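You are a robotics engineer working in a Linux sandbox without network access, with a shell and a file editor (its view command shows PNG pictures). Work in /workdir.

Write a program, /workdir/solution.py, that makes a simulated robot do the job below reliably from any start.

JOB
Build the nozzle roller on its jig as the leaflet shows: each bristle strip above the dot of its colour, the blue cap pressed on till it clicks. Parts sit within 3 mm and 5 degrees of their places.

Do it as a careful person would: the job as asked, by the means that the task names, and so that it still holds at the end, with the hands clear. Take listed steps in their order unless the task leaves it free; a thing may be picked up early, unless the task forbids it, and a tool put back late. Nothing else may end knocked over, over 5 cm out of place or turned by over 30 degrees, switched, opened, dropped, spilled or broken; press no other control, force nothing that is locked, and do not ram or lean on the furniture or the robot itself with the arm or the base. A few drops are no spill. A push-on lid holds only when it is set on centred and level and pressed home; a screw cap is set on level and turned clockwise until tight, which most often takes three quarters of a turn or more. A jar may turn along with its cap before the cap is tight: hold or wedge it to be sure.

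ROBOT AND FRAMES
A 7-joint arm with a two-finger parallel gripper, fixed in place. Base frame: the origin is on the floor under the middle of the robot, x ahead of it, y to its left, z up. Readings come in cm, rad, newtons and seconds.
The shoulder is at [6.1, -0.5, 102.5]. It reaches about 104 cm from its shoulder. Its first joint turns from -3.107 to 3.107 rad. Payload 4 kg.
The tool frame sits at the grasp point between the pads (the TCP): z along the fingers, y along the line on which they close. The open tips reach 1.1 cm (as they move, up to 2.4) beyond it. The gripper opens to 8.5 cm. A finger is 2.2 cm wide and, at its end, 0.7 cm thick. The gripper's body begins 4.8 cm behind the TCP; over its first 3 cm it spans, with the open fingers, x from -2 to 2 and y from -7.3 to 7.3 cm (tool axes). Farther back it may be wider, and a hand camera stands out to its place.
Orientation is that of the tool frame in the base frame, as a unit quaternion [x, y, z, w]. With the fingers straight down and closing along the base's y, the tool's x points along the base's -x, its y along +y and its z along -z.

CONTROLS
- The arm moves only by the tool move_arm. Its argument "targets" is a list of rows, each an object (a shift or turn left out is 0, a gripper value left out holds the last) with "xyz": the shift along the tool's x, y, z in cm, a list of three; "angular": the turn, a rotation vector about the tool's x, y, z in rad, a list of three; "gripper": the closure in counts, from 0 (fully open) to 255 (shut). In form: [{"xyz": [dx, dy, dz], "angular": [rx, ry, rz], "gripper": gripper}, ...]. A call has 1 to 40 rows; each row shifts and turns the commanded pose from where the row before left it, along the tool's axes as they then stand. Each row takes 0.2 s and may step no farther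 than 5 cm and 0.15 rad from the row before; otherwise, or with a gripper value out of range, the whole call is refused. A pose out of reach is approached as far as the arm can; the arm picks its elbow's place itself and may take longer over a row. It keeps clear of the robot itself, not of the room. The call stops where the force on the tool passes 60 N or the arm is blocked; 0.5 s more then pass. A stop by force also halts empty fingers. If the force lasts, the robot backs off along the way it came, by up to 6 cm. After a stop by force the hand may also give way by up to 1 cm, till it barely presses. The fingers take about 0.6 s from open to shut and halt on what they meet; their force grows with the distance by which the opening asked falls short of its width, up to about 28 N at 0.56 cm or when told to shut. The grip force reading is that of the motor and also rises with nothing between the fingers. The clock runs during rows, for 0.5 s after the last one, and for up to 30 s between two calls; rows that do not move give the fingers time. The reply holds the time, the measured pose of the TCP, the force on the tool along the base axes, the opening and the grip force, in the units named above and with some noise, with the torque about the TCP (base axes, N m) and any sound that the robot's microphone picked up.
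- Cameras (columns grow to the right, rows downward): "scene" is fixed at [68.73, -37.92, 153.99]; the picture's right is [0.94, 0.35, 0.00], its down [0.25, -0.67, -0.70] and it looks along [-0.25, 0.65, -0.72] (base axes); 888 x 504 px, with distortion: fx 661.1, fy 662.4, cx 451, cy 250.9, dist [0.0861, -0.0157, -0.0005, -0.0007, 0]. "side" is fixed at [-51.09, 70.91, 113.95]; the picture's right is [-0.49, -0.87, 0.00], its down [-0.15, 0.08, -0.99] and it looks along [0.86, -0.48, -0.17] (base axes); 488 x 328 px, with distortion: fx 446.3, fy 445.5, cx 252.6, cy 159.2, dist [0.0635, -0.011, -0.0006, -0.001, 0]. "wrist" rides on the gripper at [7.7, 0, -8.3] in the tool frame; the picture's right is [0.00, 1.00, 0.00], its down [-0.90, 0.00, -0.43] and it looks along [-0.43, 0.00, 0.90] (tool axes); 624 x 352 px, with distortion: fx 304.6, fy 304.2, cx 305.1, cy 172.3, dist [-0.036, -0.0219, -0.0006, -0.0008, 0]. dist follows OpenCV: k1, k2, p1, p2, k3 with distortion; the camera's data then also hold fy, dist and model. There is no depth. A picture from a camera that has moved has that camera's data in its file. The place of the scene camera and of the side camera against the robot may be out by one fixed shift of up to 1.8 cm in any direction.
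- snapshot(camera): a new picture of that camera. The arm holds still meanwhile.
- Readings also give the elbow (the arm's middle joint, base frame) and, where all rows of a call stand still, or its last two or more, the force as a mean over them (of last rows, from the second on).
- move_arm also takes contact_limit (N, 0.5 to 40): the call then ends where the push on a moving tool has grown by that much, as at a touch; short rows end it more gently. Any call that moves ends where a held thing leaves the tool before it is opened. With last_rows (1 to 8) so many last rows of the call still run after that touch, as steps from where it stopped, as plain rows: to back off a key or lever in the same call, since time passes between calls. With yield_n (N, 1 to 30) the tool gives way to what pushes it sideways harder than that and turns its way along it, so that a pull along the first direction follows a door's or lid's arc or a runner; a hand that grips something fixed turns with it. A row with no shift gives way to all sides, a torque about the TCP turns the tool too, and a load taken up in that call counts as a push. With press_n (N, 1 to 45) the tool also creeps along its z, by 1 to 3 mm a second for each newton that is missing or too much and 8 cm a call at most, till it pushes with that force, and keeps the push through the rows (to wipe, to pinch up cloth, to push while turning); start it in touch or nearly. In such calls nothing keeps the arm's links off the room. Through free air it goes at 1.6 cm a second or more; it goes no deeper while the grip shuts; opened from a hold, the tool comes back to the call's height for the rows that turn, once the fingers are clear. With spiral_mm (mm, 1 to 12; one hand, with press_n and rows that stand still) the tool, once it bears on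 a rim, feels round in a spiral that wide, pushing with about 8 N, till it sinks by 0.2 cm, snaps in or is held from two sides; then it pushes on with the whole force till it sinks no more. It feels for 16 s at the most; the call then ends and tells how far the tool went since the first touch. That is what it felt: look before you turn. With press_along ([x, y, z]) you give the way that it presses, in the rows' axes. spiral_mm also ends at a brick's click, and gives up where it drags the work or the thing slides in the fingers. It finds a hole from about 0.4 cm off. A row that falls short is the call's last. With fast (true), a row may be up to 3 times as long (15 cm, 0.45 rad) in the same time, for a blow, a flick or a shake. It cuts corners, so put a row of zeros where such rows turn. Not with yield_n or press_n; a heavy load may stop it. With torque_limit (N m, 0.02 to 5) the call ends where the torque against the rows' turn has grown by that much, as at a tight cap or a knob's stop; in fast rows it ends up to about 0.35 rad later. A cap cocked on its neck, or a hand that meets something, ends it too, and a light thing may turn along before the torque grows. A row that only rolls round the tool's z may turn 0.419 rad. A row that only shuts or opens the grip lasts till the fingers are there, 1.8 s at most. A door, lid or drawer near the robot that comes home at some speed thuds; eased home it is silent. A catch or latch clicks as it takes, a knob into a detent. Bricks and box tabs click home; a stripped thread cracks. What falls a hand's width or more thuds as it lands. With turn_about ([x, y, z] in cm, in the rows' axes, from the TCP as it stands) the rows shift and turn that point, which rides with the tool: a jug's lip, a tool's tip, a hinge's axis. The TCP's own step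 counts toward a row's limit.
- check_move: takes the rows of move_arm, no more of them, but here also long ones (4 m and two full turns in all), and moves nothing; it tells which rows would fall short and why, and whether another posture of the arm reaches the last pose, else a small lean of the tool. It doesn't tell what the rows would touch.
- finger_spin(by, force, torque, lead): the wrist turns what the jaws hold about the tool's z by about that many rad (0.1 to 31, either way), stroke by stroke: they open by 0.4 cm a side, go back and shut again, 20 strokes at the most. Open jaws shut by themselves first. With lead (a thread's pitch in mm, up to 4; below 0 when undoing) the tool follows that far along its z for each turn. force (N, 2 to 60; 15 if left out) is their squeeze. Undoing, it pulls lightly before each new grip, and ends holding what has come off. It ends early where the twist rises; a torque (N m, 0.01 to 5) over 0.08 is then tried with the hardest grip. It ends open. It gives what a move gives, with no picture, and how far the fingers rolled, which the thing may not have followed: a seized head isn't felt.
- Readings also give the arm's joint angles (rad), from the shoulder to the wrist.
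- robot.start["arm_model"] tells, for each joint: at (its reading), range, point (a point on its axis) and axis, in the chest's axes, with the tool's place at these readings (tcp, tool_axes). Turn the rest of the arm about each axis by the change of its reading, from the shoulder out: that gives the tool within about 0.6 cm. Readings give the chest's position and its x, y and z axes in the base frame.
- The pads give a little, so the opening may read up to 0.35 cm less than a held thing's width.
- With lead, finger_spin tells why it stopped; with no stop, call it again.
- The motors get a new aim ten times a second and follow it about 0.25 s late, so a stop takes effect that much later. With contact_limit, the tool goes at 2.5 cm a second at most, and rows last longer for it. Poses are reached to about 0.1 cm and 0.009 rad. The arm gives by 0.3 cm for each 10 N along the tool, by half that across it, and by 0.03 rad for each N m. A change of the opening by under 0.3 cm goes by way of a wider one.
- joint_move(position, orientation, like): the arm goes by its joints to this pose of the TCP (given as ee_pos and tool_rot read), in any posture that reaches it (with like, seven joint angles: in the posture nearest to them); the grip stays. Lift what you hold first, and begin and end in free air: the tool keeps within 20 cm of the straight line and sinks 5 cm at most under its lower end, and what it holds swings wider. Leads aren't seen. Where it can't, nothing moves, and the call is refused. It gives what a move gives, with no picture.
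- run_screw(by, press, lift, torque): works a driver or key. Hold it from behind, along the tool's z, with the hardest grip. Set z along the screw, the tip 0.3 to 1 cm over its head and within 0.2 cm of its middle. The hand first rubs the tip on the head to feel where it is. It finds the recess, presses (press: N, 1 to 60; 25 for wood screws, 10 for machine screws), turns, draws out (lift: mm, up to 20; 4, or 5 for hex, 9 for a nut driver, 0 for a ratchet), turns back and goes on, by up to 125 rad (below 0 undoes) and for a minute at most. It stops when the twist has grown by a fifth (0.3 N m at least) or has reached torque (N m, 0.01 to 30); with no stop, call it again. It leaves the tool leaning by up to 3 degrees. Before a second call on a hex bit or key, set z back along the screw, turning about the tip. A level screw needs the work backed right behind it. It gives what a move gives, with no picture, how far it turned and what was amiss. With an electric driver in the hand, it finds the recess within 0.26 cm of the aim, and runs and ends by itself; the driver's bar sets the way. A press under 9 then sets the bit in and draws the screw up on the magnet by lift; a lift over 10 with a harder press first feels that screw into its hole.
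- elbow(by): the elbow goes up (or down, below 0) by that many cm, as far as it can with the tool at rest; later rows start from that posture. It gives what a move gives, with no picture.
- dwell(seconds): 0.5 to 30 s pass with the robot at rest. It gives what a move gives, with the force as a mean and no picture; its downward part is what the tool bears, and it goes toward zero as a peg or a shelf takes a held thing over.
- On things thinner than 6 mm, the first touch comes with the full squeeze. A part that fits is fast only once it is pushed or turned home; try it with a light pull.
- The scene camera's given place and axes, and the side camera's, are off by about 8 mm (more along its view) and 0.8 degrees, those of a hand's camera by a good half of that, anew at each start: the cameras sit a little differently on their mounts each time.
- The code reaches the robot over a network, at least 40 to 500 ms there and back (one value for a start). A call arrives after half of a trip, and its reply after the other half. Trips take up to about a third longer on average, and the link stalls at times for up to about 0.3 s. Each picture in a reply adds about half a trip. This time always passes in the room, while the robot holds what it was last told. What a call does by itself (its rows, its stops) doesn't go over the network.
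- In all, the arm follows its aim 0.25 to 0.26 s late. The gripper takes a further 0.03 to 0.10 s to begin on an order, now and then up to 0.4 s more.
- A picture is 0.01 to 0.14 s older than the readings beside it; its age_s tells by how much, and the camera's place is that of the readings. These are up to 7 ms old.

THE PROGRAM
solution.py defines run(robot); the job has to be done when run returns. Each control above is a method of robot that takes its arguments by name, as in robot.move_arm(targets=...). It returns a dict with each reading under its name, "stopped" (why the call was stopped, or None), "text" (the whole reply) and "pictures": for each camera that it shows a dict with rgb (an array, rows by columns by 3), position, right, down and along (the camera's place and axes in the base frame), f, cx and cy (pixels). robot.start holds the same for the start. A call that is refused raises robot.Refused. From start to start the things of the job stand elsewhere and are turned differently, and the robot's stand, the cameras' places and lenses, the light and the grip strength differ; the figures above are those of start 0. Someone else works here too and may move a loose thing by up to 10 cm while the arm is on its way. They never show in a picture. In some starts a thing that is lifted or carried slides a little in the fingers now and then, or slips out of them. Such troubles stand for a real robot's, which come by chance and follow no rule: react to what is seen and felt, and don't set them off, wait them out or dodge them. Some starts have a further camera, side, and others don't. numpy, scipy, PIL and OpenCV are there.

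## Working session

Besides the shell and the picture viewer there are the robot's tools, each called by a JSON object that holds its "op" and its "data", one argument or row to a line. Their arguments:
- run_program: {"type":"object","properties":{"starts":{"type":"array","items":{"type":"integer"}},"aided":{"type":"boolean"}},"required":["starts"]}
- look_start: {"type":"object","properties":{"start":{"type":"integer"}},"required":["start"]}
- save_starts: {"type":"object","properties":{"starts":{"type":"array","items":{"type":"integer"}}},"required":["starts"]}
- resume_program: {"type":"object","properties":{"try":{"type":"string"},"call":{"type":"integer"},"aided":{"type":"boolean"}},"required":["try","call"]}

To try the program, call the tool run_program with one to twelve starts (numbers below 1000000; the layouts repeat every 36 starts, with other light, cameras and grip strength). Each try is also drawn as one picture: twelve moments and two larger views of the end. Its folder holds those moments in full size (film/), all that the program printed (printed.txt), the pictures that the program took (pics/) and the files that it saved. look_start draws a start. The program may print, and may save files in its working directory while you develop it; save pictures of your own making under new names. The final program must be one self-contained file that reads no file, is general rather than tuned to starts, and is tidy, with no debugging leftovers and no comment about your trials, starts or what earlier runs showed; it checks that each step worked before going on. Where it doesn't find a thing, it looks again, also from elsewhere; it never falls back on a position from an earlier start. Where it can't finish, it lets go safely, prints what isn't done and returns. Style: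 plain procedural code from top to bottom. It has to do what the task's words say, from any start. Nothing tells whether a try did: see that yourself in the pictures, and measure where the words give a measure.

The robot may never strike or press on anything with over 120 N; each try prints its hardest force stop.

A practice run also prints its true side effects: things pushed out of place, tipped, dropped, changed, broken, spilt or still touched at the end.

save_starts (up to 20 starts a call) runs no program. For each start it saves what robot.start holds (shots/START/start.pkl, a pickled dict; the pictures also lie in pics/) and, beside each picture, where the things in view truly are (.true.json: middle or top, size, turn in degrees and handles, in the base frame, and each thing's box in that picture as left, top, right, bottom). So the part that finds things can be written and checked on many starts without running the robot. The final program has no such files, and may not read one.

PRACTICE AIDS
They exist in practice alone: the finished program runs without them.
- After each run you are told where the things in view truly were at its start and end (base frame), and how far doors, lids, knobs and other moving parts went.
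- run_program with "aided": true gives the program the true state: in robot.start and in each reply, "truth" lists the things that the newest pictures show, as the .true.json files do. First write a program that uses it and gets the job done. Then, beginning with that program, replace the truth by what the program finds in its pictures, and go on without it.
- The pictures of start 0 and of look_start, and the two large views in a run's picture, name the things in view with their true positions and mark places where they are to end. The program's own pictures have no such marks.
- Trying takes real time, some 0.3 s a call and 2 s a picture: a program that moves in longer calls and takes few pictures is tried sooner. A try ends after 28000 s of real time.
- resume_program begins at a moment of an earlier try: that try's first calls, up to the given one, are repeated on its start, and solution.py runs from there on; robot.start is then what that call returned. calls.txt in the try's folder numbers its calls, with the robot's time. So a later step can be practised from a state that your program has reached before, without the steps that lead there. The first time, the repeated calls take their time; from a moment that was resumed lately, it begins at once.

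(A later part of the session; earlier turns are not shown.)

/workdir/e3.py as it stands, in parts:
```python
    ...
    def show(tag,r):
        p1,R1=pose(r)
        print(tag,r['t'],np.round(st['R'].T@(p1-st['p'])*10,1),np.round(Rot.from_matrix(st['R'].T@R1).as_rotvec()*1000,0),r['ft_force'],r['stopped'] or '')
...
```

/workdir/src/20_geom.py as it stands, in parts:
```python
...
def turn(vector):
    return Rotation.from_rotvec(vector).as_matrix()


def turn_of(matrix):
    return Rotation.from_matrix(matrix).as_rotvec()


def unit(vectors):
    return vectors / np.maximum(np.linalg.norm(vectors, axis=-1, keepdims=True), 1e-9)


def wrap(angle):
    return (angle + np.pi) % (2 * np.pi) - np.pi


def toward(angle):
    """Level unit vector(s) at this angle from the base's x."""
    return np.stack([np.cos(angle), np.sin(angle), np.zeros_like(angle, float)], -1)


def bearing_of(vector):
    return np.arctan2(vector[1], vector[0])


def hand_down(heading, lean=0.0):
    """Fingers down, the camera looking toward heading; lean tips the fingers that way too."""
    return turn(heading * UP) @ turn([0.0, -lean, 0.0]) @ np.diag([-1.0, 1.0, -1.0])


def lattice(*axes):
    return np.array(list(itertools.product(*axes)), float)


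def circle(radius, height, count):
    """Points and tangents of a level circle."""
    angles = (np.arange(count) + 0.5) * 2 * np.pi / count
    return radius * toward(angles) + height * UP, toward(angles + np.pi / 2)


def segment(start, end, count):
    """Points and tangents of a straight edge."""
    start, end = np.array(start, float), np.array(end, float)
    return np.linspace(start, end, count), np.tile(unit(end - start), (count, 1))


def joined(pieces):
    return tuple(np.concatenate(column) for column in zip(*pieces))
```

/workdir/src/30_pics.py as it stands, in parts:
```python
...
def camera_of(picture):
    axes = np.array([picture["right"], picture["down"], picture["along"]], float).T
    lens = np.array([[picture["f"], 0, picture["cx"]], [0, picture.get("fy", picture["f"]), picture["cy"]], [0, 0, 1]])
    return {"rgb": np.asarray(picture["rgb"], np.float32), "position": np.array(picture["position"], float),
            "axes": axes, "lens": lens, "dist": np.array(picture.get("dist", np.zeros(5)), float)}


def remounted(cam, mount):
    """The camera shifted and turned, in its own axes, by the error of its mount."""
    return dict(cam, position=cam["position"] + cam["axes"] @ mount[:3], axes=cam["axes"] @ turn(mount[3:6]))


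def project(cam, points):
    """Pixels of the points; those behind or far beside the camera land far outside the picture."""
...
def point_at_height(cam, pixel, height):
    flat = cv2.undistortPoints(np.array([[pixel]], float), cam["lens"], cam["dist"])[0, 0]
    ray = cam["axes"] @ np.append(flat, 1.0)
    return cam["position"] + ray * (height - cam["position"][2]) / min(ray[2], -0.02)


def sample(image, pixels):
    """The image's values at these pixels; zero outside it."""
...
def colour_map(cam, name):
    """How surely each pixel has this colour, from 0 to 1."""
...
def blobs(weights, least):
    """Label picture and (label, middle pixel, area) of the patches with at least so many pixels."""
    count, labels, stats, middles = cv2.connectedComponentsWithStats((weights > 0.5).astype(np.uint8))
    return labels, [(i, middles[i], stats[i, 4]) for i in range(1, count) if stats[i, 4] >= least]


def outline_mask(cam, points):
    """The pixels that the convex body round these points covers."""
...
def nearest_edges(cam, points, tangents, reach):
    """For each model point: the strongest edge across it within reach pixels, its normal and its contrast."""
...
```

```bash
cd /workdir; cat > src/15_const.py <<'E'

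# Sizes of the workpieces and fixtures; heights count from the bench top.
BENCH_HEIGHT = 72.0             # first guess only, the jig fit measures it
PLATE_HALF, PLATE_TOP = 5.5, 1.2
DOT_CIRCLE, DOT_RADIUS = 3.7, 0.81
CORE_RADIUS, CORE_FOOT, CORE_TOP = 1.77, 2.2, 14.2
SHAFT_RADIUS, SHAFT_TOP = 0.4, 17.9
SLOT_FLOOR, SLOT_HALF, NECK_HALF = 0.92, 0.467, 0.25
STRIP_LENGTH, STRIP_DEPTH, FOOT_HALF, FOOT_THICK, WEB_HALF = 11.9, 2.3, 0.4, 0.25, 0.21
STRIP_RADIUS = 0.98             # from the core's axis to the back of a seated strip
RACK_TOP, RACK_STRIP_TOP = 3.6, 12.5
LEAFLET_HALF, LEAFLET_TOP, LEAFLET_SLOPE, LEAFLET_FOOT = 21.2, 29.7, 0.32, 12.0
LEAFLET_MARK = np.array([1.45, -10.1, 4.8])   # the blue middle of its top view, from the middle of its lower edge
DISCS = {"guard": {"radius": 2.05, "height": 0.9, "seat": 14.2},
         "pulley": {"radius": 1.42, "height": 1.2, "seat": 15.1},
         "bearing": {"radius": 1.1, "height": 0.8, "seat": 16.3},
         "cap": {"radius": 1.55, "height": 1.8, "seat": 16.5}}

# Hue, spread of hue (degrees) and least saturation.
COLOURS = {"purple": (270, 24, 0.3), "blue": (220, 20, 0.42), "green": (135, 38, 0.3),
           "yellow": (52, 12, 0.6), "red": (358, 14, 0.45)}

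# The wrist camera in the tool frame, and how far its view is tipped toward the fingers.
CAMERA_PLACE, CAMERA_TIP = np.array([7.7, 0.0, -8.3]), np.radians(25.5)

job = {}                        # the robot, its last reply and all that has been measured


def need(condition, trouble):
    if not condition:
        raise RuntimeError(trouble)
E
cat > src/40_room.py <<'E'


# ---------------------------------------------------------------- room for the hand

def on_bench(points):
    """From the jig's frame (origin on the bench under the core, y toward the rack) to the base frame."""
    return np.asarray(points, float) @ job["axes"].T + job["origin"]


def in_jig(points):
    return (points - job["origin"]) @ job["axes"]


def block(middle, top, half=(0.0, 0.0), radius=0.0, slope=0.0):
    """An upright obstacle in the jig's frame: a rectangle with a rounded margin, leaning along x by slope."""
    return {"middle": np.array(middle[:2], float), "half": np.array(half, float), "radius": radius,
            "top": top, "slope": slope}


def block_corners(thing):
    rim = (lattice((-1, 1), (-1, 1))[:, None] * thing["half"] + circle(thing["radius"], 0, 12)[0][:, :2]).reshape(-1, 2)
    foot = np.column_stack([rim + thing["middle"], np.zeros(len(rim))])
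    return on_bench(np.vstack([foot, foot + thing["top"] * np.array([thing["slope"], 0, 1])]))


def fingertip(opening):
    """How far the fingertips reach beyond the TCP."""
    return 2.42 - 5.715 * (1 - np.sqrt(1 - ((opening / 2 - 0.52) / 5.715) ** 2))


def box_points(low, high, spacing=1.0):
    counts = np.maximum(np.ceil((np.array(high) - low) / spacing).astype(int) + 1, 2)
    points = lattice(*[np.linspace(a, b, n) for a, b, n in zip(low, high, counts)])
    return points[np.any(np.isclose(points, low) | np.isclose(points, high), 1)]


def finger_pieces(opening):
    """Point sets, in the tool frame, of the convex pieces of both fingers."""
    tip, inner = fingertip(opening), opening / 2
    pieces = [box_points([-1.1, inner, tip - 0.7], [1.1, inner + 0.75, tip]),
              box_points([-1.1, inner, tip - 3.8], [1.1, inner + 1.4, tip - 0.7]),
              box_points([-1.6, inner, tip - 5.5], [1.6, inner + 3.0, tip - 3.8]),
              box_points([-2.0, inner, tip - 7.0], [2.0, min(inner + 4.6, 7.4), tip - 5.5], 1.5)]
    return pieces + [piece * [1, -1, 1] for piece in pieces]


def hand_points(opening):
    span = 6.3 + 0.13 * opening
    body = [box_points([-2.0, -span, -9.5], [2.0, span, fingertip(opening) - 7.0], 1.6),
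            box_points([-5.6, -2.0, -12.0], [-3.2, 2.0, -8.2], 1.5),
            box_points([3.6, -1.7, -12.5], [9.8, 1.7, -8.2], 1.5),
            box_points([3.0, -4.7, -16.6], [7.9, 4.7, -13.7], 1.7)]
    wrist = [circle(3.9 if back < 21 else 5.0, -back, 16)[0] for back in (10, 12, 14, 17, 20, 24, 28, 32)]
    return np.vstack(finger_pieces(opening) + body + wrist)


def gap(pose, body, without=(), bench=True):
    """Least distance between the body's points (tool frame) at this pose and the known obstacles."""
    points = in_jig(body @ pose[1].T + pose[0])
    least = points[:, 2].min() if bench else np.inf
    for name, thing in job["blocks"].items():
        if name not in without:
            flat = np.abs(points[:, :2] - thing["middle"] - points[:, 2:] * [thing["slope"], 0]) - thing["half"]
            beside = np.hypot(*np.maximum(flat, 0).T) + np.minimum(flat.max(1), 0) - thing["radius"]
            above = points[:, 2] - thing["top"]
            apart = np.hypot(np.maximum(beside, 0), np.maximum(above, 0)) + np.minimum(np.maximum(beside, above), 0)
            least = min(least, apart.min())
    return least


def measure_arm(start):
    model = start["arm_model"]
    joints = np.array(model["point"], float)
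    job["shoulder"] = np.append(joints[0, :2], joints[1, 2]) + start["chest position"]
    job["links"] = [np.linalg.norm(a - b) for a, b in
                    ((joints[1], joints[3]), (joints[3], joints[5]), (joints[5], model["tcp"]))]
    job["wrist bend"] = model["range"][5][1]


def spare_reach(pose):
    """How far the pose lies inside the arm's comfortable reach, with the elbow up."""
    upper, fore, hand = job["links"]
    stretch = pose[0] - hand * pose[1][:, 2] - job["shoulder"]
    length = np.linalg.norm(stretch)
    dip = np.arccos(np.clip((length ** 2 + fore ** 2 - upper ** 2) / (2 * length * fore), -1, 1))
    slope = np.arcsin(stretch[2] / length) - dip
    forearm = np.cos(slope) * toward(bearing_of(stretch)) + np.sin(slope) * UP
    bend = np.arccos(np.clip(forearm @ pose[1][:, 2], -1, 1))
    return min(upper + fore - 1.2 - length, length - 28, 30 * (job["wrist bend"] - 0.06 - bend))


def azimuth(position):
    return bearing_of(position - job["shoulder"])


def wrist_roll(pose):
    """The last joint's angle at this pose with the elbow straight up."""
    return wrap(bearing_of(pose[1][:, 1]) + np.pi / 2 - azimuth(pose[0]))
E
cat > src/50_move.py <<'E'


# ---------------------------------------------------------------- moving

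def send(rows, **options):
    """Runs the rows and tells whether they ran to their end."""
    for first in range(0, len(rows), 40):
        job["reply"] = job["robot"].move_arm(targets=rows[first:first + 40], **options)
        job["heard"] += " " + str(job["reply"].get("heard", ""))
        if job["reply"]["stopped"]:
            return False
    return True


def tool_pose():
    return np.array(job["reply"]["ee_pos"], float), Rotation.from_quat(job["reply"]["tool_rot"]).as_matrix()


def opening():
    return float(np.clip(job["reply"]["grip_width"], 0, 8.5))


def set_opening(width):
    send([{"gripper": int(np.clip(round(255 - 30 * width), 0, 255))}, {}])


def poses_between(start, goal, step, swing=0.0):
    """Poses after start up to goal; swing is the part of the turn that goes about the vertical."""
    rest = turn_of(start[1].T @ turn(-swing * UP) @ goal[1])
    count = np.ceil(max(np.linalg.norm(goal[0] - start[0]) / step, (abs(swing) + np.linalg.norm(rest)) / 0.13, 1))
    return [(start[0] + share * (goal[0] - start[0]), turn(share * swing * UP) @ start[1] @ turn(share * rest))
            for share in np.arange(1, count + 1) / count]


def rows_along(poses):
    rows = []
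    for before, after in zip([tool_pose()] + poses, poses):
        for a, b in itertools.pairwise([before] + poses_between(before, after, 4.5)):
            rows.append({"xyz": (a[1].T @ (b[0] - a[0])).tolist(), "angular": turn_of(a[1].T @ b[1]).tolist()})
    return rows


def shift(by, step=3.0, rest=0, **options):
    """Moves straight by this vector of the base frame without turning."""
    count = int(np.ceil(max(np.linalg.norm(by) / step, 1)))
    return send([{"xyz": (tool_pose()[1].T @ by / count).tolist()}] * count + [{}] * rest, **options)


def within_reach(pose):
    position = pose[0]
    for _ in range(40):
        if spare_reach((position, pose[1])) > -0.4:
            break
        position = position - 0.5 * toward(azimuth(position))
    return position, pose[1]


def route(goal, body):
    """The lowest clear way to the goal: up, across and down, never turning the last joint through its stop."""
    start = tool_pose()
    roll = job["reply"]["joint angles"][6]
    roll += wrap(wrist_roll(start) - roll)
    swing = wrist_roll(goal) - roll + wrap(azimuth(goal[0]) - azimuth(start[0]))
    margins = min(gap(start, body) - 0.2, 1.8), 1.8, min(gap(goal, body) - 0.2, 1.8)
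    best = -np.inf, None
    for height in (0, 8, 14, 19, 23, 26, 29, 32, 35, 39, 44):
        level = job["origin"][2] + height
        above = [(pose[0] + max(level - pose[0][2], 0) * UP, pose[1]) for pose in (start, goal)]
        legs = [poses_between(start, above[0], 2.0) if level > start[0][2] else [],
                poses_between(above[0], above[1], 2.5, swing),
                poses_between(above[1], goal, 2.0) if level > goal[0][2] else []]
        legs = [[within_reach(pose) for pose in leg] for leg in legs]
        near = np.linalg.norm(goal[0] - start[0]) < 8 and abs(swing) < 0.3
        wanted = [min(margins)] * 3 if near else margins
        spare = min(gap(pose, body) - margin for leg, margin in zip(legs, wanted) for pose in leg)
        if spare > best[0]:
            best = spare, sum(legs, [])
        if spare >= 0:
            break
    need(best[0] > -1.4, "there is no clear way for the hand")
    return best[1]


def travel(goal, carried=np.zeros((0, 3))):
    """Goes to the pose by a clear way and comes to rest; tells whether it got there."""
    body = np.vstack([hand_points(opening()), carried])
    for _ in range(4):
        ran = send(rows_along(route(goal, body)) + [{}] * 3)
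        if len(carried) and opening() < 0.2:
            return False
        position, axes = tool_pose()
        if ran and np.linalg.norm(position - goal[0]) < 0.4 and np.linalg.norm(turn_of(axes.T @ goal[1])) < 0.02:
            return True
    return False


def settle(point, target, sideways=0.035, height=0.08):
    """Nudges the hand until this point of the tool frame stands at the target."""
    for _ in range(12):
        position, axes = tool_pose()
        miss = target - position - axes @ point
        if np.hypot(*miss[:2]) < sideways and abs(miss[2]) < height:
            break
        if not shift(miss if np.linalg.norm(miss) > 0.2 else 0.7 * miss, 0.5, rest=1):
            break


def lower(point, height, step, limit):
    """Lowers this point of the tool frame toward the height, stopping at a touch; returns where it got to."""
    position, axes = tool_pose()
    drop = (position + axes @ point)[2] - height
    if drop > 0:
        shift(-drop * UP, step, contact_limit=limit)
    position, axes = tool_pose()
    return (position + axes @ point)[2]


def raw_picture():
    cam = camera_of(job["robot"].snapshot(camera="wrist")["pictures"]["wrist"])
    if "balance" not in job:
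        job["balance"] = colour_balance(cam["rgb"])
    position, axes = tool_pose()
    fingers = sum(outline_mask(cam, piece @ axes.T + position) for piece in finger_pieces(opening()))
    return dict(cam, rgb=cam["rgb"] * job["balance"], pose=(position, axes),
                free=cv2.dilate(fingers, np.ones((15, 15), np.uint8)) == 0)


def picture():
    return remounted(raw_picture(), job["mount"])


def view_pose(target, distance, axes):
    """The pose with these tool axes at which the camera looks at the target from this far."""
    along = np.array([-np.sin(CAMERA_TIP), 0, np.cos(CAMERA_TIP)])
    return target - axes @ (CAMERA_PLACE + distance * along), axes


def go_look(target, distance, heading, pitch):
    """Takes the camera to the possible view of the target that is nearest to the one asked for."""
    body = hand_points(opening())
    changes = lattice(np.radians(np.arange(-180, 180, 15)), np.radians(np.arange(-30, 21, 5)), (0, 4, 8, 14))
    tries = 0
    for aside, steeper, farther in sorted(changes, key=lambda c: abs(c[0]) + 2.5 * abs(c[1]) + 0.06 * c[2]):
        pose = view_pose(target, distance + farther, hand_down(heading + aside, np.pi / 2 - CAMERA_TIP - pitch - steeper))
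        if spare_reach(pose) > 0.5 and abs(wrist_roll(pose)) < 2.8 and gap(pose, body) > 2.5:
            tries += 1
            if travel(pose) or tries == 3:
                return
    need(False, "there is no view that the arm can take")
E
cat >> src/30_pics.py <<'E'


def colour_balance(rgb):
    """Gains that make the picture's bright, plain surfaces grey."""
    pixels = rgb[::3, ::3].reshape(-1, 3) + 1
    light = pixels.mean(1)
    chosen = (light > np.percentile(light, 45)) & (pixels.max(1) < 253)
    if chosen.sum() < 100:
        return np.ones(3, np.float32)
    return (1 / np.median(pixels[chosen] / light[chosen, None], 0)).astype(np.float32)


def unhidden(cam, names):
    """The pixels that neither the fingers nor these obstacles cover."""
    covered = sum(outline_mask(cam, block_corners(job["blocks"][name])) for name in names if name in job["blocks"])
    return (cam["free"] & (covered == 0)).astype(np.float32)
E
cat > src/60_survey.py <<'E'


# ---------------------------------------------------------------- finding the jig and its surroundings

def core_guesses(cam):
    """(score, place) of the purple patches that look like the core standing on its dark plate."""
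    labels, patches = blobs(cv2.blur(colour_map(cam, "purple"), (3, 3)), 25)
    light = cam["rgb"].mean(2)
    guesses = []
    for _, middle, _ in sorted(patches, key=lambda patch: -patch[2])[:12]:
        place = point_at_height(cam, middle, BENCH_HEIGHT + (CORE_FOOT + CORE_TOP) / 2) * [1, 1, 0] + BENCH_HEIGHT * UP
        if np.linalg.norm(place - job["shoulder"]) < 105:
            body = outline_mask(cam, place + np.vstack([circle(CORE_RADIUS, z, 12)[0] for z in (CORE_FOOT, CORE_TOP)]))
            purple = np.isin(labels, np.setdiff1d(labels[body > 0], [0]))
            match = np.sum(purple & (body > 0)) / max(np.sum(purple | (body > 0)), 1)
            plate = sample(light, project(cam, place + circle(4.2, PLATE_TOP, 24)[0]))
            guesses.append((match * np.mean(plate < 0.55 * np.percentile(light, 75)), place))
    return [guess for guess in guesses if guess[0] > 0.2]


def take_ready_pose(direction):
    """Brings the hand high over the floor in this direction, with the elbow up and the joints mid-range."""
    side = np.sign(job["reply"]["joint angles"][6]) or 1.0
    pose = job["shoulder"] + 34 * toward(direction) + 11 * UP, hand_down(direction + np.pi + 2.2 * side, 0.15)
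    try:
        job["reply"] = job["robot"].joint_move(
            position=pose[0].tolist(), orientation=Rotation.from_matrix(pose[1]).as_quat().tolist(),
            like=[float(direction), 0.1, 0.0, 1.5, 0.0, 1.4, float(2.2 * side)])
        send([{}] * 2)
    except job["robot"].Refused:
        travel(pose)


def dot_patches(cam, colour, height):
    """(pixel, place) of the patches of this colour that have a dot's size and a dark surround."""
    light = cam["rgb"].mean(2)
    found = []
    for _, middle, area in blobs(colour_map(cam, colour), 20)[1]:
        place = point_at_height(cam, middle, height)
        whole = cv2.contourArea(project(cam, place + circle(DOT_RADIUS, 0, 24)[0]).astype(np.float32))
        surround = np.median(sample(light, project(cam, place + circle(1.25, 0, 16)[0])))
        if 0.5 * whole < area < 1.4 * whole and surround < 0.6 * np.percentile(light, 75):
            found.append((middle, place))
    return found


def jig_from_dots(cam, near):
    """Middle of the jig's plate and the direction of its yellow dots, or None."""
    dots = {colour: [place for _, place in dot_patches(cam, colour, BENCH_HEIGHT + PLATE_TOP)
                     if np.linalg.norm(place - near) < 16] for colour in ("yellow", "green")}
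    for colour, other, quarter in (("yellow", "green", 0), ("green", "yellow", np.pi / 2)):
        for a, b in itertools.combinations(dots[colour], 2):
            middle, across = (a + b) / 2, np.cross(UP, b - a) / 2
            third = any(np.linalg.norm(place - middle - side * across) < 0.8 for place in dots[other] for side in (-1, 1))
            if third and abs(np.linalg.norm(b - a) - 2 * DOT_CIRCLE) < 0.9:
                return middle - PLATE_TOP * UP, bearing_of(b - a) + quarter
    return None


def spot_jig(cams):
    """Looks from above at each likely core in these pictures until the jig's dots show."""
    guesses = sorted((guess for cam in cams for guess in core_guesses(cam)), key=lambda guess: -guess[0])
    for _, place in guesses[:4]:
        job.update(origin=place, axes=np.eye(3), blocks={"all": block((0, 0), LEAFLET_TOP - 1, radius=60)})
        take_ready_pose(azimuth(place))
        for aside in (0.6, -0.6):
            go_look(place, 47, azimuth(place) - aside * np.sign(job["reply"]["joint angles"][6]), np.radians(72))
            cam = raw_picture()
            found = jig_from_dots(cam, place)
            if found:
                job.update(origin=found[0], axes=turn((found[1] - np.pi / 2) * UP))
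                return cam
    return None


def find_jig():
    job.update(origin=BENCH_HEIGHT * UP, axes=np.eye(3), blocks={})
    fixed = [name for name in job["robot"].start["pictures"] if name != "wrist"]

    def balanced(shot):
        cam = camera_of(shot)
        return dict(cam, rgb=cam["rgb"] * colour_balance(cam["rgb"]))

    cam = spot_jig([balanced(shot) for shot in job["robot"].start["pictures"].values()])
    for direction in (0.0, 0.9, -0.9, 1.8, -1.8):
        if cam is None:
            take_ready_pose(direction)
            cam = spot_jig([balanced(job["robot"].snapshot(camera=name)["pictures"][name]) for name in fixed + ["wrist"]])
    need(cam is not None, "the jig was not found")
    return cam


def jig_outline():
    """Edge points and tangents of the dots and of the core's top, in the jig's frame."""
    dot = circle(DOT_RADIUS, PLATE_TOP, 16)
    arc = np.radians(np.linspace(16, 74, 8))
    quarter = [(dot[0] + [DOT_CIRCLE, 0, 0], dot[1]),
               (CORE_RADIUS * toward(arc) + CORE_TOP * UP, toward(arc + np.pi / 2)),
               segment((SLOT_FLOOR, -0.3, CORE_TOP), (SLOT_FLOOR, 0.3, CORE_TOP), 4)]
    for side in (-1, 1):
        quarter.append(segment((1.06, side * SLOT_HALF, CORE_TOP), (1.16, side * SLOT_HALF, CORE_TOP), 2))
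        quarter.append(segment((1.45, side * NECK_HALF, CORE_TOP), (1.6, side * NECK_HALF, CORE_TOP), 2))
    points, tangents = joined(quarter)
    return joined([(points @ turn(k * np.pi / 2 * UP).T, tangents @ turn(k * np.pi / 2 * UP).T) for k in range(4)])


def fit_jig(cams):
    """Fits the jig's pose and the camera's mount to the pictures; tells whether they agree."""
    values = np.concatenate([np.zeros(6), job["origin"], [bearing_of(job["axes"][:, 0])]])

    def placed(points, values):
        return points @ turn(values[9] * UP).T + values[6:9]

    def mount_misfit(values):
        return 0.2 * values[:6] / [0.4, 0.4, 0.4, 0.008, 0.008, 0.008]

    matches = []
    for cam in cams:
        for k, colour in enumerate(("green", "yellow") * 2):
            dot = DOT_CIRCLE * toward(k * np.pi / 2) + PLATE_TOP * UP
            matches += [(cam, dot, pixel) for pixel, place in dot_patches(cam, colour, values[8] + PLATE_TOP)
                        if np.linalg.norm(place - placed(dot, values)) < 2.8]
    if len(matches) < 8:
        return False
    values = least_squares(lambda v: np.concatenate(
        [project(remounted(cam, v), placed(dot, v)) - pixel for cam, dot, pixel in matches] + [2 * mount_misfit(v)]),
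        values, loss="soft_l1", f_scale=0.5).x

    points, tangents = jig_outline()
    low, rim = points[:, 2] < CORE_FOOT, np.isclose(np.hypot(*points[:, :2].T), CORE_RADIUS)
    core = np.vstack([circle(CORE_RADIUS + 0.3, z, 20)[0] for z in (PLATE_TOP, CORE_TOP)])
    shaft = np.vstack([circle(SHAFT_RADIUS + 0.15, z, 12)[0] for z in (CORE_TOP, SHAFT_TOP)])
    for reach in (3.5, 2.0, 1.5):
        seen = []
        for raw in cams:
            cam, world = remounted(raw, values), placed(points, values)
            edges, normals, contrast = nearest_edges(cam, world, tangents @ turn(values[9] * UP).T, reach)
            pixels = project(cam, world)
            hidden = np.where(low, sample(outline_mask(cam, placed(core, values)), pixels),
                              sample(outline_mask(cam, placed(shaft, values)), pixels))
            facing = np.sum((world - values[6:9])[:, :2] * (cam["position"] - world)[:, :2], 1) > 0
            good = (contrast > 15) & (hidden < 0.1) & ~(rim & facing) & (sample(cam["free"], pixels) > 0.9)
            seen.append((raw, points[good], edges[good], normals[good]))
        fit = least_squares(lambda v: np.concatenate(
            [np.sum((project(remounted(raw, v), placed(model, v)) - edges) * normals, 1)
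             for raw, model, edges, normals in seen] + [mount_misfit(v)]), values, loss="cauchy", f_scale=0.3)
        values = fit.x
    note("jig", len(fit.fun), np.median(np.abs(fit.fun)), values)
    if len(fit.fun) < 250 or np.median(np.abs(fit.fun)) > 0.45:
        return False
    job.update(mount=values[:6], origin=values[6:9], axes=turn(values[9] * UP))
    return True


def calibrate(first):
    """Walks the camera round the core and returns its pictures once jig and mount are fitted."""
    job["blocks"] = {"core": block((0, 0), SHAFT_TOP, radius=2.5), "near": block((0, 0), RACK_STRIP_TOP + 2, radius=40)}
    top = job["origin"] + CORE_TOP * UP
    direction = azimuth(top)
    cams = [first]
    rolls = -np.sign(job["reply"]["joint angles"][6]) * np.array([-2.5, -1.7, -0.8, 0.0, 0.8, 1.7, 2.5])
    for distance in (19, 22):
        for roll in rolls:
            lean = 0.3 if abs(roll) > 2 else 0.18
            pose = view_pose(top, distance, turn(-lean * toward(direction + np.pi / 2)) @ hand_down(direction + np.pi + roll))
            if spare_reach(pose) > 0 and travel(pose):
                cams.append(raw_picture())
        if fit_jig(cams):
            return [remounted(cam, job["mount"]) for cam in cams]
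        rolls = rolls[::-1]
    need(False, "the jig could not be measured")


def overview(camera_at):
    """A picture of the bench from high over this place in the jig's frame."""
    place = on_bench([*camera_at, 0])
    side = np.sign(job["reply"]["joint angles"][6])
    go_look(place + 8 * toward(azimuth(place)), 44, azimuth(place) - 0.5 * side, np.radians(78))
    return picture()


def standing_strips(cams, colour):
    """Places (jig frame) of the upright strips of this colour away from the core, the clearest first."""
    steps = np.arange(-30, 30, 0.25)
    cells = lattice(steps, steps, [0])
    total, views = np.zeros(len(cells)), np.zeros(len(cells))
    for cam in cams:
        weights, clear = colour_map(cam, colour), unhidden(cam, ["core"])
        for height in np.linspace(RACK_TOP + 1.5, RACK_STRIP_TOP - 0.5, 5):
            pixels = project(cam, on_bench(cells + height * UP))
            visible = sample(clear, pixels) > 0.9
            total += visible * sample(weights, pixels)
            views += visible
    score = ndimage.gaussian_filter((total / np.maximum(views, 10)).reshape(len(steps), -1), 0.7).ravel()
    score[np.linalg.norm(cells, axis=1) < 7] = 0
    found = []
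    while score.max() > 0.55:
        close = np.linalg.norm(cells - cells[np.argmax(score)], axis=1) < 2.6
        weights = close * np.maximum(score - 0.8 * score.max(), 0)
        found.append(weights @ cells / weights.sum())
        note("strip", colour, score.max(), found[-1])
        score[close] = 0
    return found


def find_leaflet(cams):
    """Finds the leaflet by its top view: a blue middle in a red ring on a dark square."""
    slant = unit(np.array([LEAFLET_SLOPE, 0, 1]))
    plane = np.array([slant, [0, 1, 0], [0, 0, 0]]) @ job["axes"].T
    corners = lattice((-2.3, -1.8, 1.8, 2.3), (-2.3, -1.8, 1.8, 2.3), [0]) @ plane
    margin = lattice((-2, 0, 2), (-5, 5), [0]) @ plane
    found = []
    for cam in cams:
        light, red = cam["rgb"].mean(2), cam["rgb"][..., 0] - cam["rgb"][..., 1]
        for _, middle, area in blobs(colour_map(cam, "blue"), 12)[1]:
            place = point_at_height(cam, middle, job["origin"][2] + LEAFLET_MARK[2])
            whole = cv2.contourArea(project(cam, place + circle(0.85, 0, 24)[0] @ plane).astype(np.float32))
            dark, white = (np.median(sample(light, project(cam, place + points))) for points in (corners, margin))
            ring = np.median(sample(red, project(cam, place + circle(1.05, 0, 16)[0] @ plane)))
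            if 0.4 * whole < area < 1.6 * whole and 0 < dark < 0.45 * white and ring > 5:
                found.append(in_jig(place) - LEAFLET_MARK)
    note("leaflet", *found)
    if found:
        x, y = np.median(found, 0)[:2]
        job["blocks"]["leaflet"] = block((x + 1, y), LEAFLET_TOP, (1, LEAFLET_HALF), slope=LEAFLET_SLOPE)
        job["blocks"]["stand"] = block((x + 6, y), LEAFLET_TOP - 4, (6, LEAFLET_HALF), slope=LEAFLET_SLOPE)
        job["blocks"]["wall"] = block((x + LEAFLET_FOOT + 31, y), 150, (30, 100))
    return bool(found)


def find_tray(cams):
    steps = np.arange(-45, 45, 0.5)
    cells = lattice(steps, steps, [2.4])
    red = np.max([sample(colour_map(cam, "red"), project(cam, on_bench(cells))) for cam in cams], 0)
    labels, patches = blobs(red.reshape(len(steps), -1), 400)
    for label, _, _ in patches:
        inside = cells[ndimage.binary_opening(labels == label, np.ones((11, 11))).ravel(), :2]
        if len(inside):
            low, high = inside.min(0), inside.max(0)
            job["blocks"]["tray"] = block((low + high) / 2, 2.5, (high - low) / 2 + 0.2)
            note("tray", low, high)


def survey(cams):
    """Finds the strips, the rack, the leaflet, the tray and the round parts."""
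    job["blocks"].update(core=block((0, 0), CORE_TOP, radius=CORE_RADIUS), plate=block((0, 0), PLATE_TOP, [PLATE_HALF] * 2),
                         shaft=block((0, 0), SHAFT_TOP, radius=SHAFT_RADIUS))
    strips = {}
    for camera_at in (None, (-14, 12), (-14, -12), (0, 0), (-20, 0)):
        if camera_at is not None:
            cams.append(overview(camera_at))
        strips = {colour: standing_strips(cams, colour)[:2] for colour in ("yellow", "green")}
        places = strips["yellow"] + strips["green"]
        if len(places) == 4:
            if np.mean(places, 0)[1] < 0:
                job["axes"] = job["axes"] @ turn(np.pi * UP)
                strips = {colour: [place * [-1, -1, 1] for place in found] for colour, found in strips.items()}
            if find_leaflet(cams):
                break
    places = strips["yellow"] + strips["green"]
    need(len(places) == 4, "the four bristle strips were not found")
    need("leaflet" in job["blocks"], "the leaflet was not found")
    job["strips"] = [(colour, place) for colour in ("yellow", "green") for place in sorted(strips[colour], key=lambda p: p[0])]
    job["blocks"]["rack"] = block(np.mean(places, 0), RACK_TOP, np.ptp(places, axis=0)[:2] / 2 + 2.7)
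    for index, (_, place) in enumerate(job["strips"]):
        job["blocks"][f"strip {index}"] = block(place, RACK_STRIP_TOP, (FOOT_HALF, STRIP_DEPTH / 2), 0.1)
    del job["blocks"]["near"]
    high = [overview(camera_at) for camera_at in ((-8, 15), (-8, -16))]
    find_tray(high[:1])
    return high
E
cat > src/90_run.py <<'E'


def run(robot):
    job.clear()
    job.update(robot=robot, reply=robot.start, heard="", mount=np.zeros(6))
    measure_arm(robot.start)
    survey(calibrate(find_jig()))
E
cat > dev_foot.py <<'E'


import pickle as _pk, time as _tm, traceback as _tb
_notes = open('notes.txt', 'w')
def note(*a):
    f = lambda x: np.array2string(np.asarray(x), precision=3, suppress_small=True, max_line_width=300) if isinstance(x, (np.ndarray, float, np.floating)) else str(x)
    print('[%d %.0fs]' % (_n[0], job['reply']['t']), *map(f, a), file=_notes, flush=True)
_n = [0]; _log = []
class _Spy:
    def __init__(s, r): s.r = r; s.start = r.start; s.Refused = r.Refused
    def __getattr__(s, name):
        def call(**k):
            _n[0] += 1
            r = getattr(s.r, name)(**k)
            _log.append((_n[0], name, k, r))
            if r.get('stopped') and 'changed by as much' not in r['stopped']: note('STOP', r['stopped'][:200])
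            if r.get('heard'): note('HEARD', r['heard'])
            return r
        return call
_run = run
def run(robot):
    _log.append((0, 'start', {}, robot.start))
    try:
        _run(_Spy(robot))
    except Exception:
        print(_tb.format_exc()[-900:]); note('CRASH', _tb.format_exc())
    finally:
        _pk.dump((_log, {k: v for k, v in job.items() if k != 'robot'}), open('log.pkl', 'wb'))
E
cat > build.sh <<'E'
#!/bin/bash
cd /workdir
cat src/*.py > main.py
if [ "$1" = final ]; then grep -v '^ *note(' main.py > solution.py; else cat main.py dev_foot.py > solution.py; fi
python3 -m py_compile solution.py
E
chmod +x build.sh; ./build.sh
cat > t10.py <<'E'
import pickle,json
exec(open('main.py').read())
for s in range(36):
    d=pickle.load(open(f'shots/{s}/start.pkl','rb')); measure_arm(d)
    st=[t for t in json.load(open(f'shots/{s}/pics/000_scene.true.json'))['things'] if 'strip' in t['name']]
    a=np.radians(st[0]['yaw']+90); u=toward(a); v=np.cross(UP,u); J=np.mean([t['centre'] for t in st],0)+4.5*u-13.5*v
    out=[]
    for k,p in d['pictures'].items():
        c=camera_of(p); c['rgb']=c['rgb']*colour_balance(c['rgb'])
        out+=[(round(float(g),2),k[:2],round(float(np.linalg.norm((P-J)[:2])),1)) for g,P in core_guesses(c)]
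    print(s,len(st),sorted(out)[::-1][:4],end='\n' if s%2 else '  |  ')
E
python3 t10.py
```

```text
0 4 [(0.68, 'sc', 1.6), (0.64, 'si', 6.2), (0.54, 'wr', 1.0)]  |  1 4 [(0.81, 'si', 4.2), (0.67, 'sc', 2.4), (0.57, 'wr', 0.1)]
2 4 [(0.76, 'sc', 1.6), (0.54, 'wr', 0.7), (0.54, 'si', 6.5)]  |  3 4 [(0.75, 'sc', 3.1), (0.74, 'si', 1.9), (0.64, 'wr', 1.0)]
4 4 [(0.8, 'sc', 1.1), (0.67, 'wr', 0.3), (0.6, 'si', 9.0)]  |  5 4 [(0.75, 'sc', 1.1), (0.62, 'wr', 0.0), (0.47, 'si', 5.7)]
6 4 [(0.8, 'si', 2.7), (0.74, 'sc', 2.6), (0.67, 'wr', 0.3)]  |  7 4 [(0.77, 'si', 6.1), (0.75, 'sc', 1.8)]
8 4 [(0.81, 'si', 6.8), (0.66, 'sc', 1.2), (0.65, 'wr', 0.9)]  |  9 4 [(0.73, 'sc', 2.3), (0.69, 'wr', 1.6), (0.26, 'si', 5.4)]
10 4 [(0.83, 'si', 3.1), (0.69, 'sc', 1.7), (0.53, 'wr', 1.3)]  |  11 4 [(0.7, 'wr', 1.0), (0.69, 'sc', 1.6), (0.57, 'si', 3.6), (0.27, 'sc', 59.5)]
12 4 [(0.8, 'si', 2.4), (0.64, 'sc', 2.8), (0.6, 'wr', 0.5)]  |  13 4 [(0.79, 'si', 2.6), (0.75, 'wr', 1.0), (0.69, 'sc', 2.8)]
14 4 [(0.76, 'si', 3.6), (0.66, 'sc', 2.4), (0.59, 'wr', 0.7)]  |  15 4 [(0.79, 'si', 6.8), (0.72, 'sc', 1.1), (0.27, 'wr', 4.0)]
16 4 [(0.73, 'sc', 1.8), (0.49, 'si', 6.1), (0.46, 'wr', 0.9)]  |  17 4 [(0.76, 'sc', 0.9), (0.71, 'wr', 1.0), (0.52, 'si', 5.7), (0.23, 'si', 61.5)]
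18 4 [(0.76, 'si', 2.3), (0.73, 'sc', 1.2), (0.7, 'wr', 1.9)]  |  19 4 [(0.81, 'si', 4.1), (0.76, 'sc', 1.9)]
20 4 [(0.77, 'si', 2.3), (0.74, 'wr', 2.2), (0.7, 'sc', 1.4)]  |  21 4 [(0.76, 'si', 3.4), (0.72, 'sc', 2.2), (0.54, 'wr', 1.5)]
22 4 [(0.78, 'si', 2.0), (0.7, 'sc', 1.1), (0.58, 'wr', 2.0)]  |  23 4 [(0.66, 'wr', 0.7), (0.65, 'sc', 2.5), (0.28, 'si', 7.5)]
24 4 [(0.79, 'si', 2.4), (0.72, 'wr', 0.4), (0.69, 'sc', 2.0)]  |  25 4 [(0.72, 'sc', 0.5), (0.71, 'wr', 0.8), (0.69, 'si', 3.5)]
26 4 [(0.7, 'sc', 2.1), (0.66, 'si', 5.5), (0.59, 'wr', 0.2)]  |  27 4 [(0.74, 'wr', 1.6), (0.72, 'sc', 3.7), (0.68, 'si', 4.4)]
28 4 [(0.75, 'sc', 1.6), (0.69, 'wr', 0.2), (0.34, 'si', 10.5)]  |  29 4 [(0.75, 'wr', 0.3), (0.68, 'sc', 3.2), (0.64, 'si', 5.5)]
30 4 [(0.79, 'sc', 2.4), (0.72, 'si', 4.3), (0.59, 'wr', 0.8)]  |  31 4 [(0.91, 'si', 7.8), (0.7, 'sc', 3.5), (0.68, 'wr', 1.1)]
32 4 [(0.74, 'sc', 2.2), (0.65, 'wr', 0.3), (0.59, 'si', 5.7)]  |  33 4 [(0.79, 'si', 1.5), (0.75, 'sc', 1.0), (0.7, 'wr', 0.6)]
34 4 [(0.78, 'sc', 6.5), (0.69, 'si', 2.9), (0.64, 'wr', 1.4)]  |  35 4 [(0.74, 'si', 3.3), (0.74, 'sc', 4.6), (0.65, 'wr', 0.4)]
```

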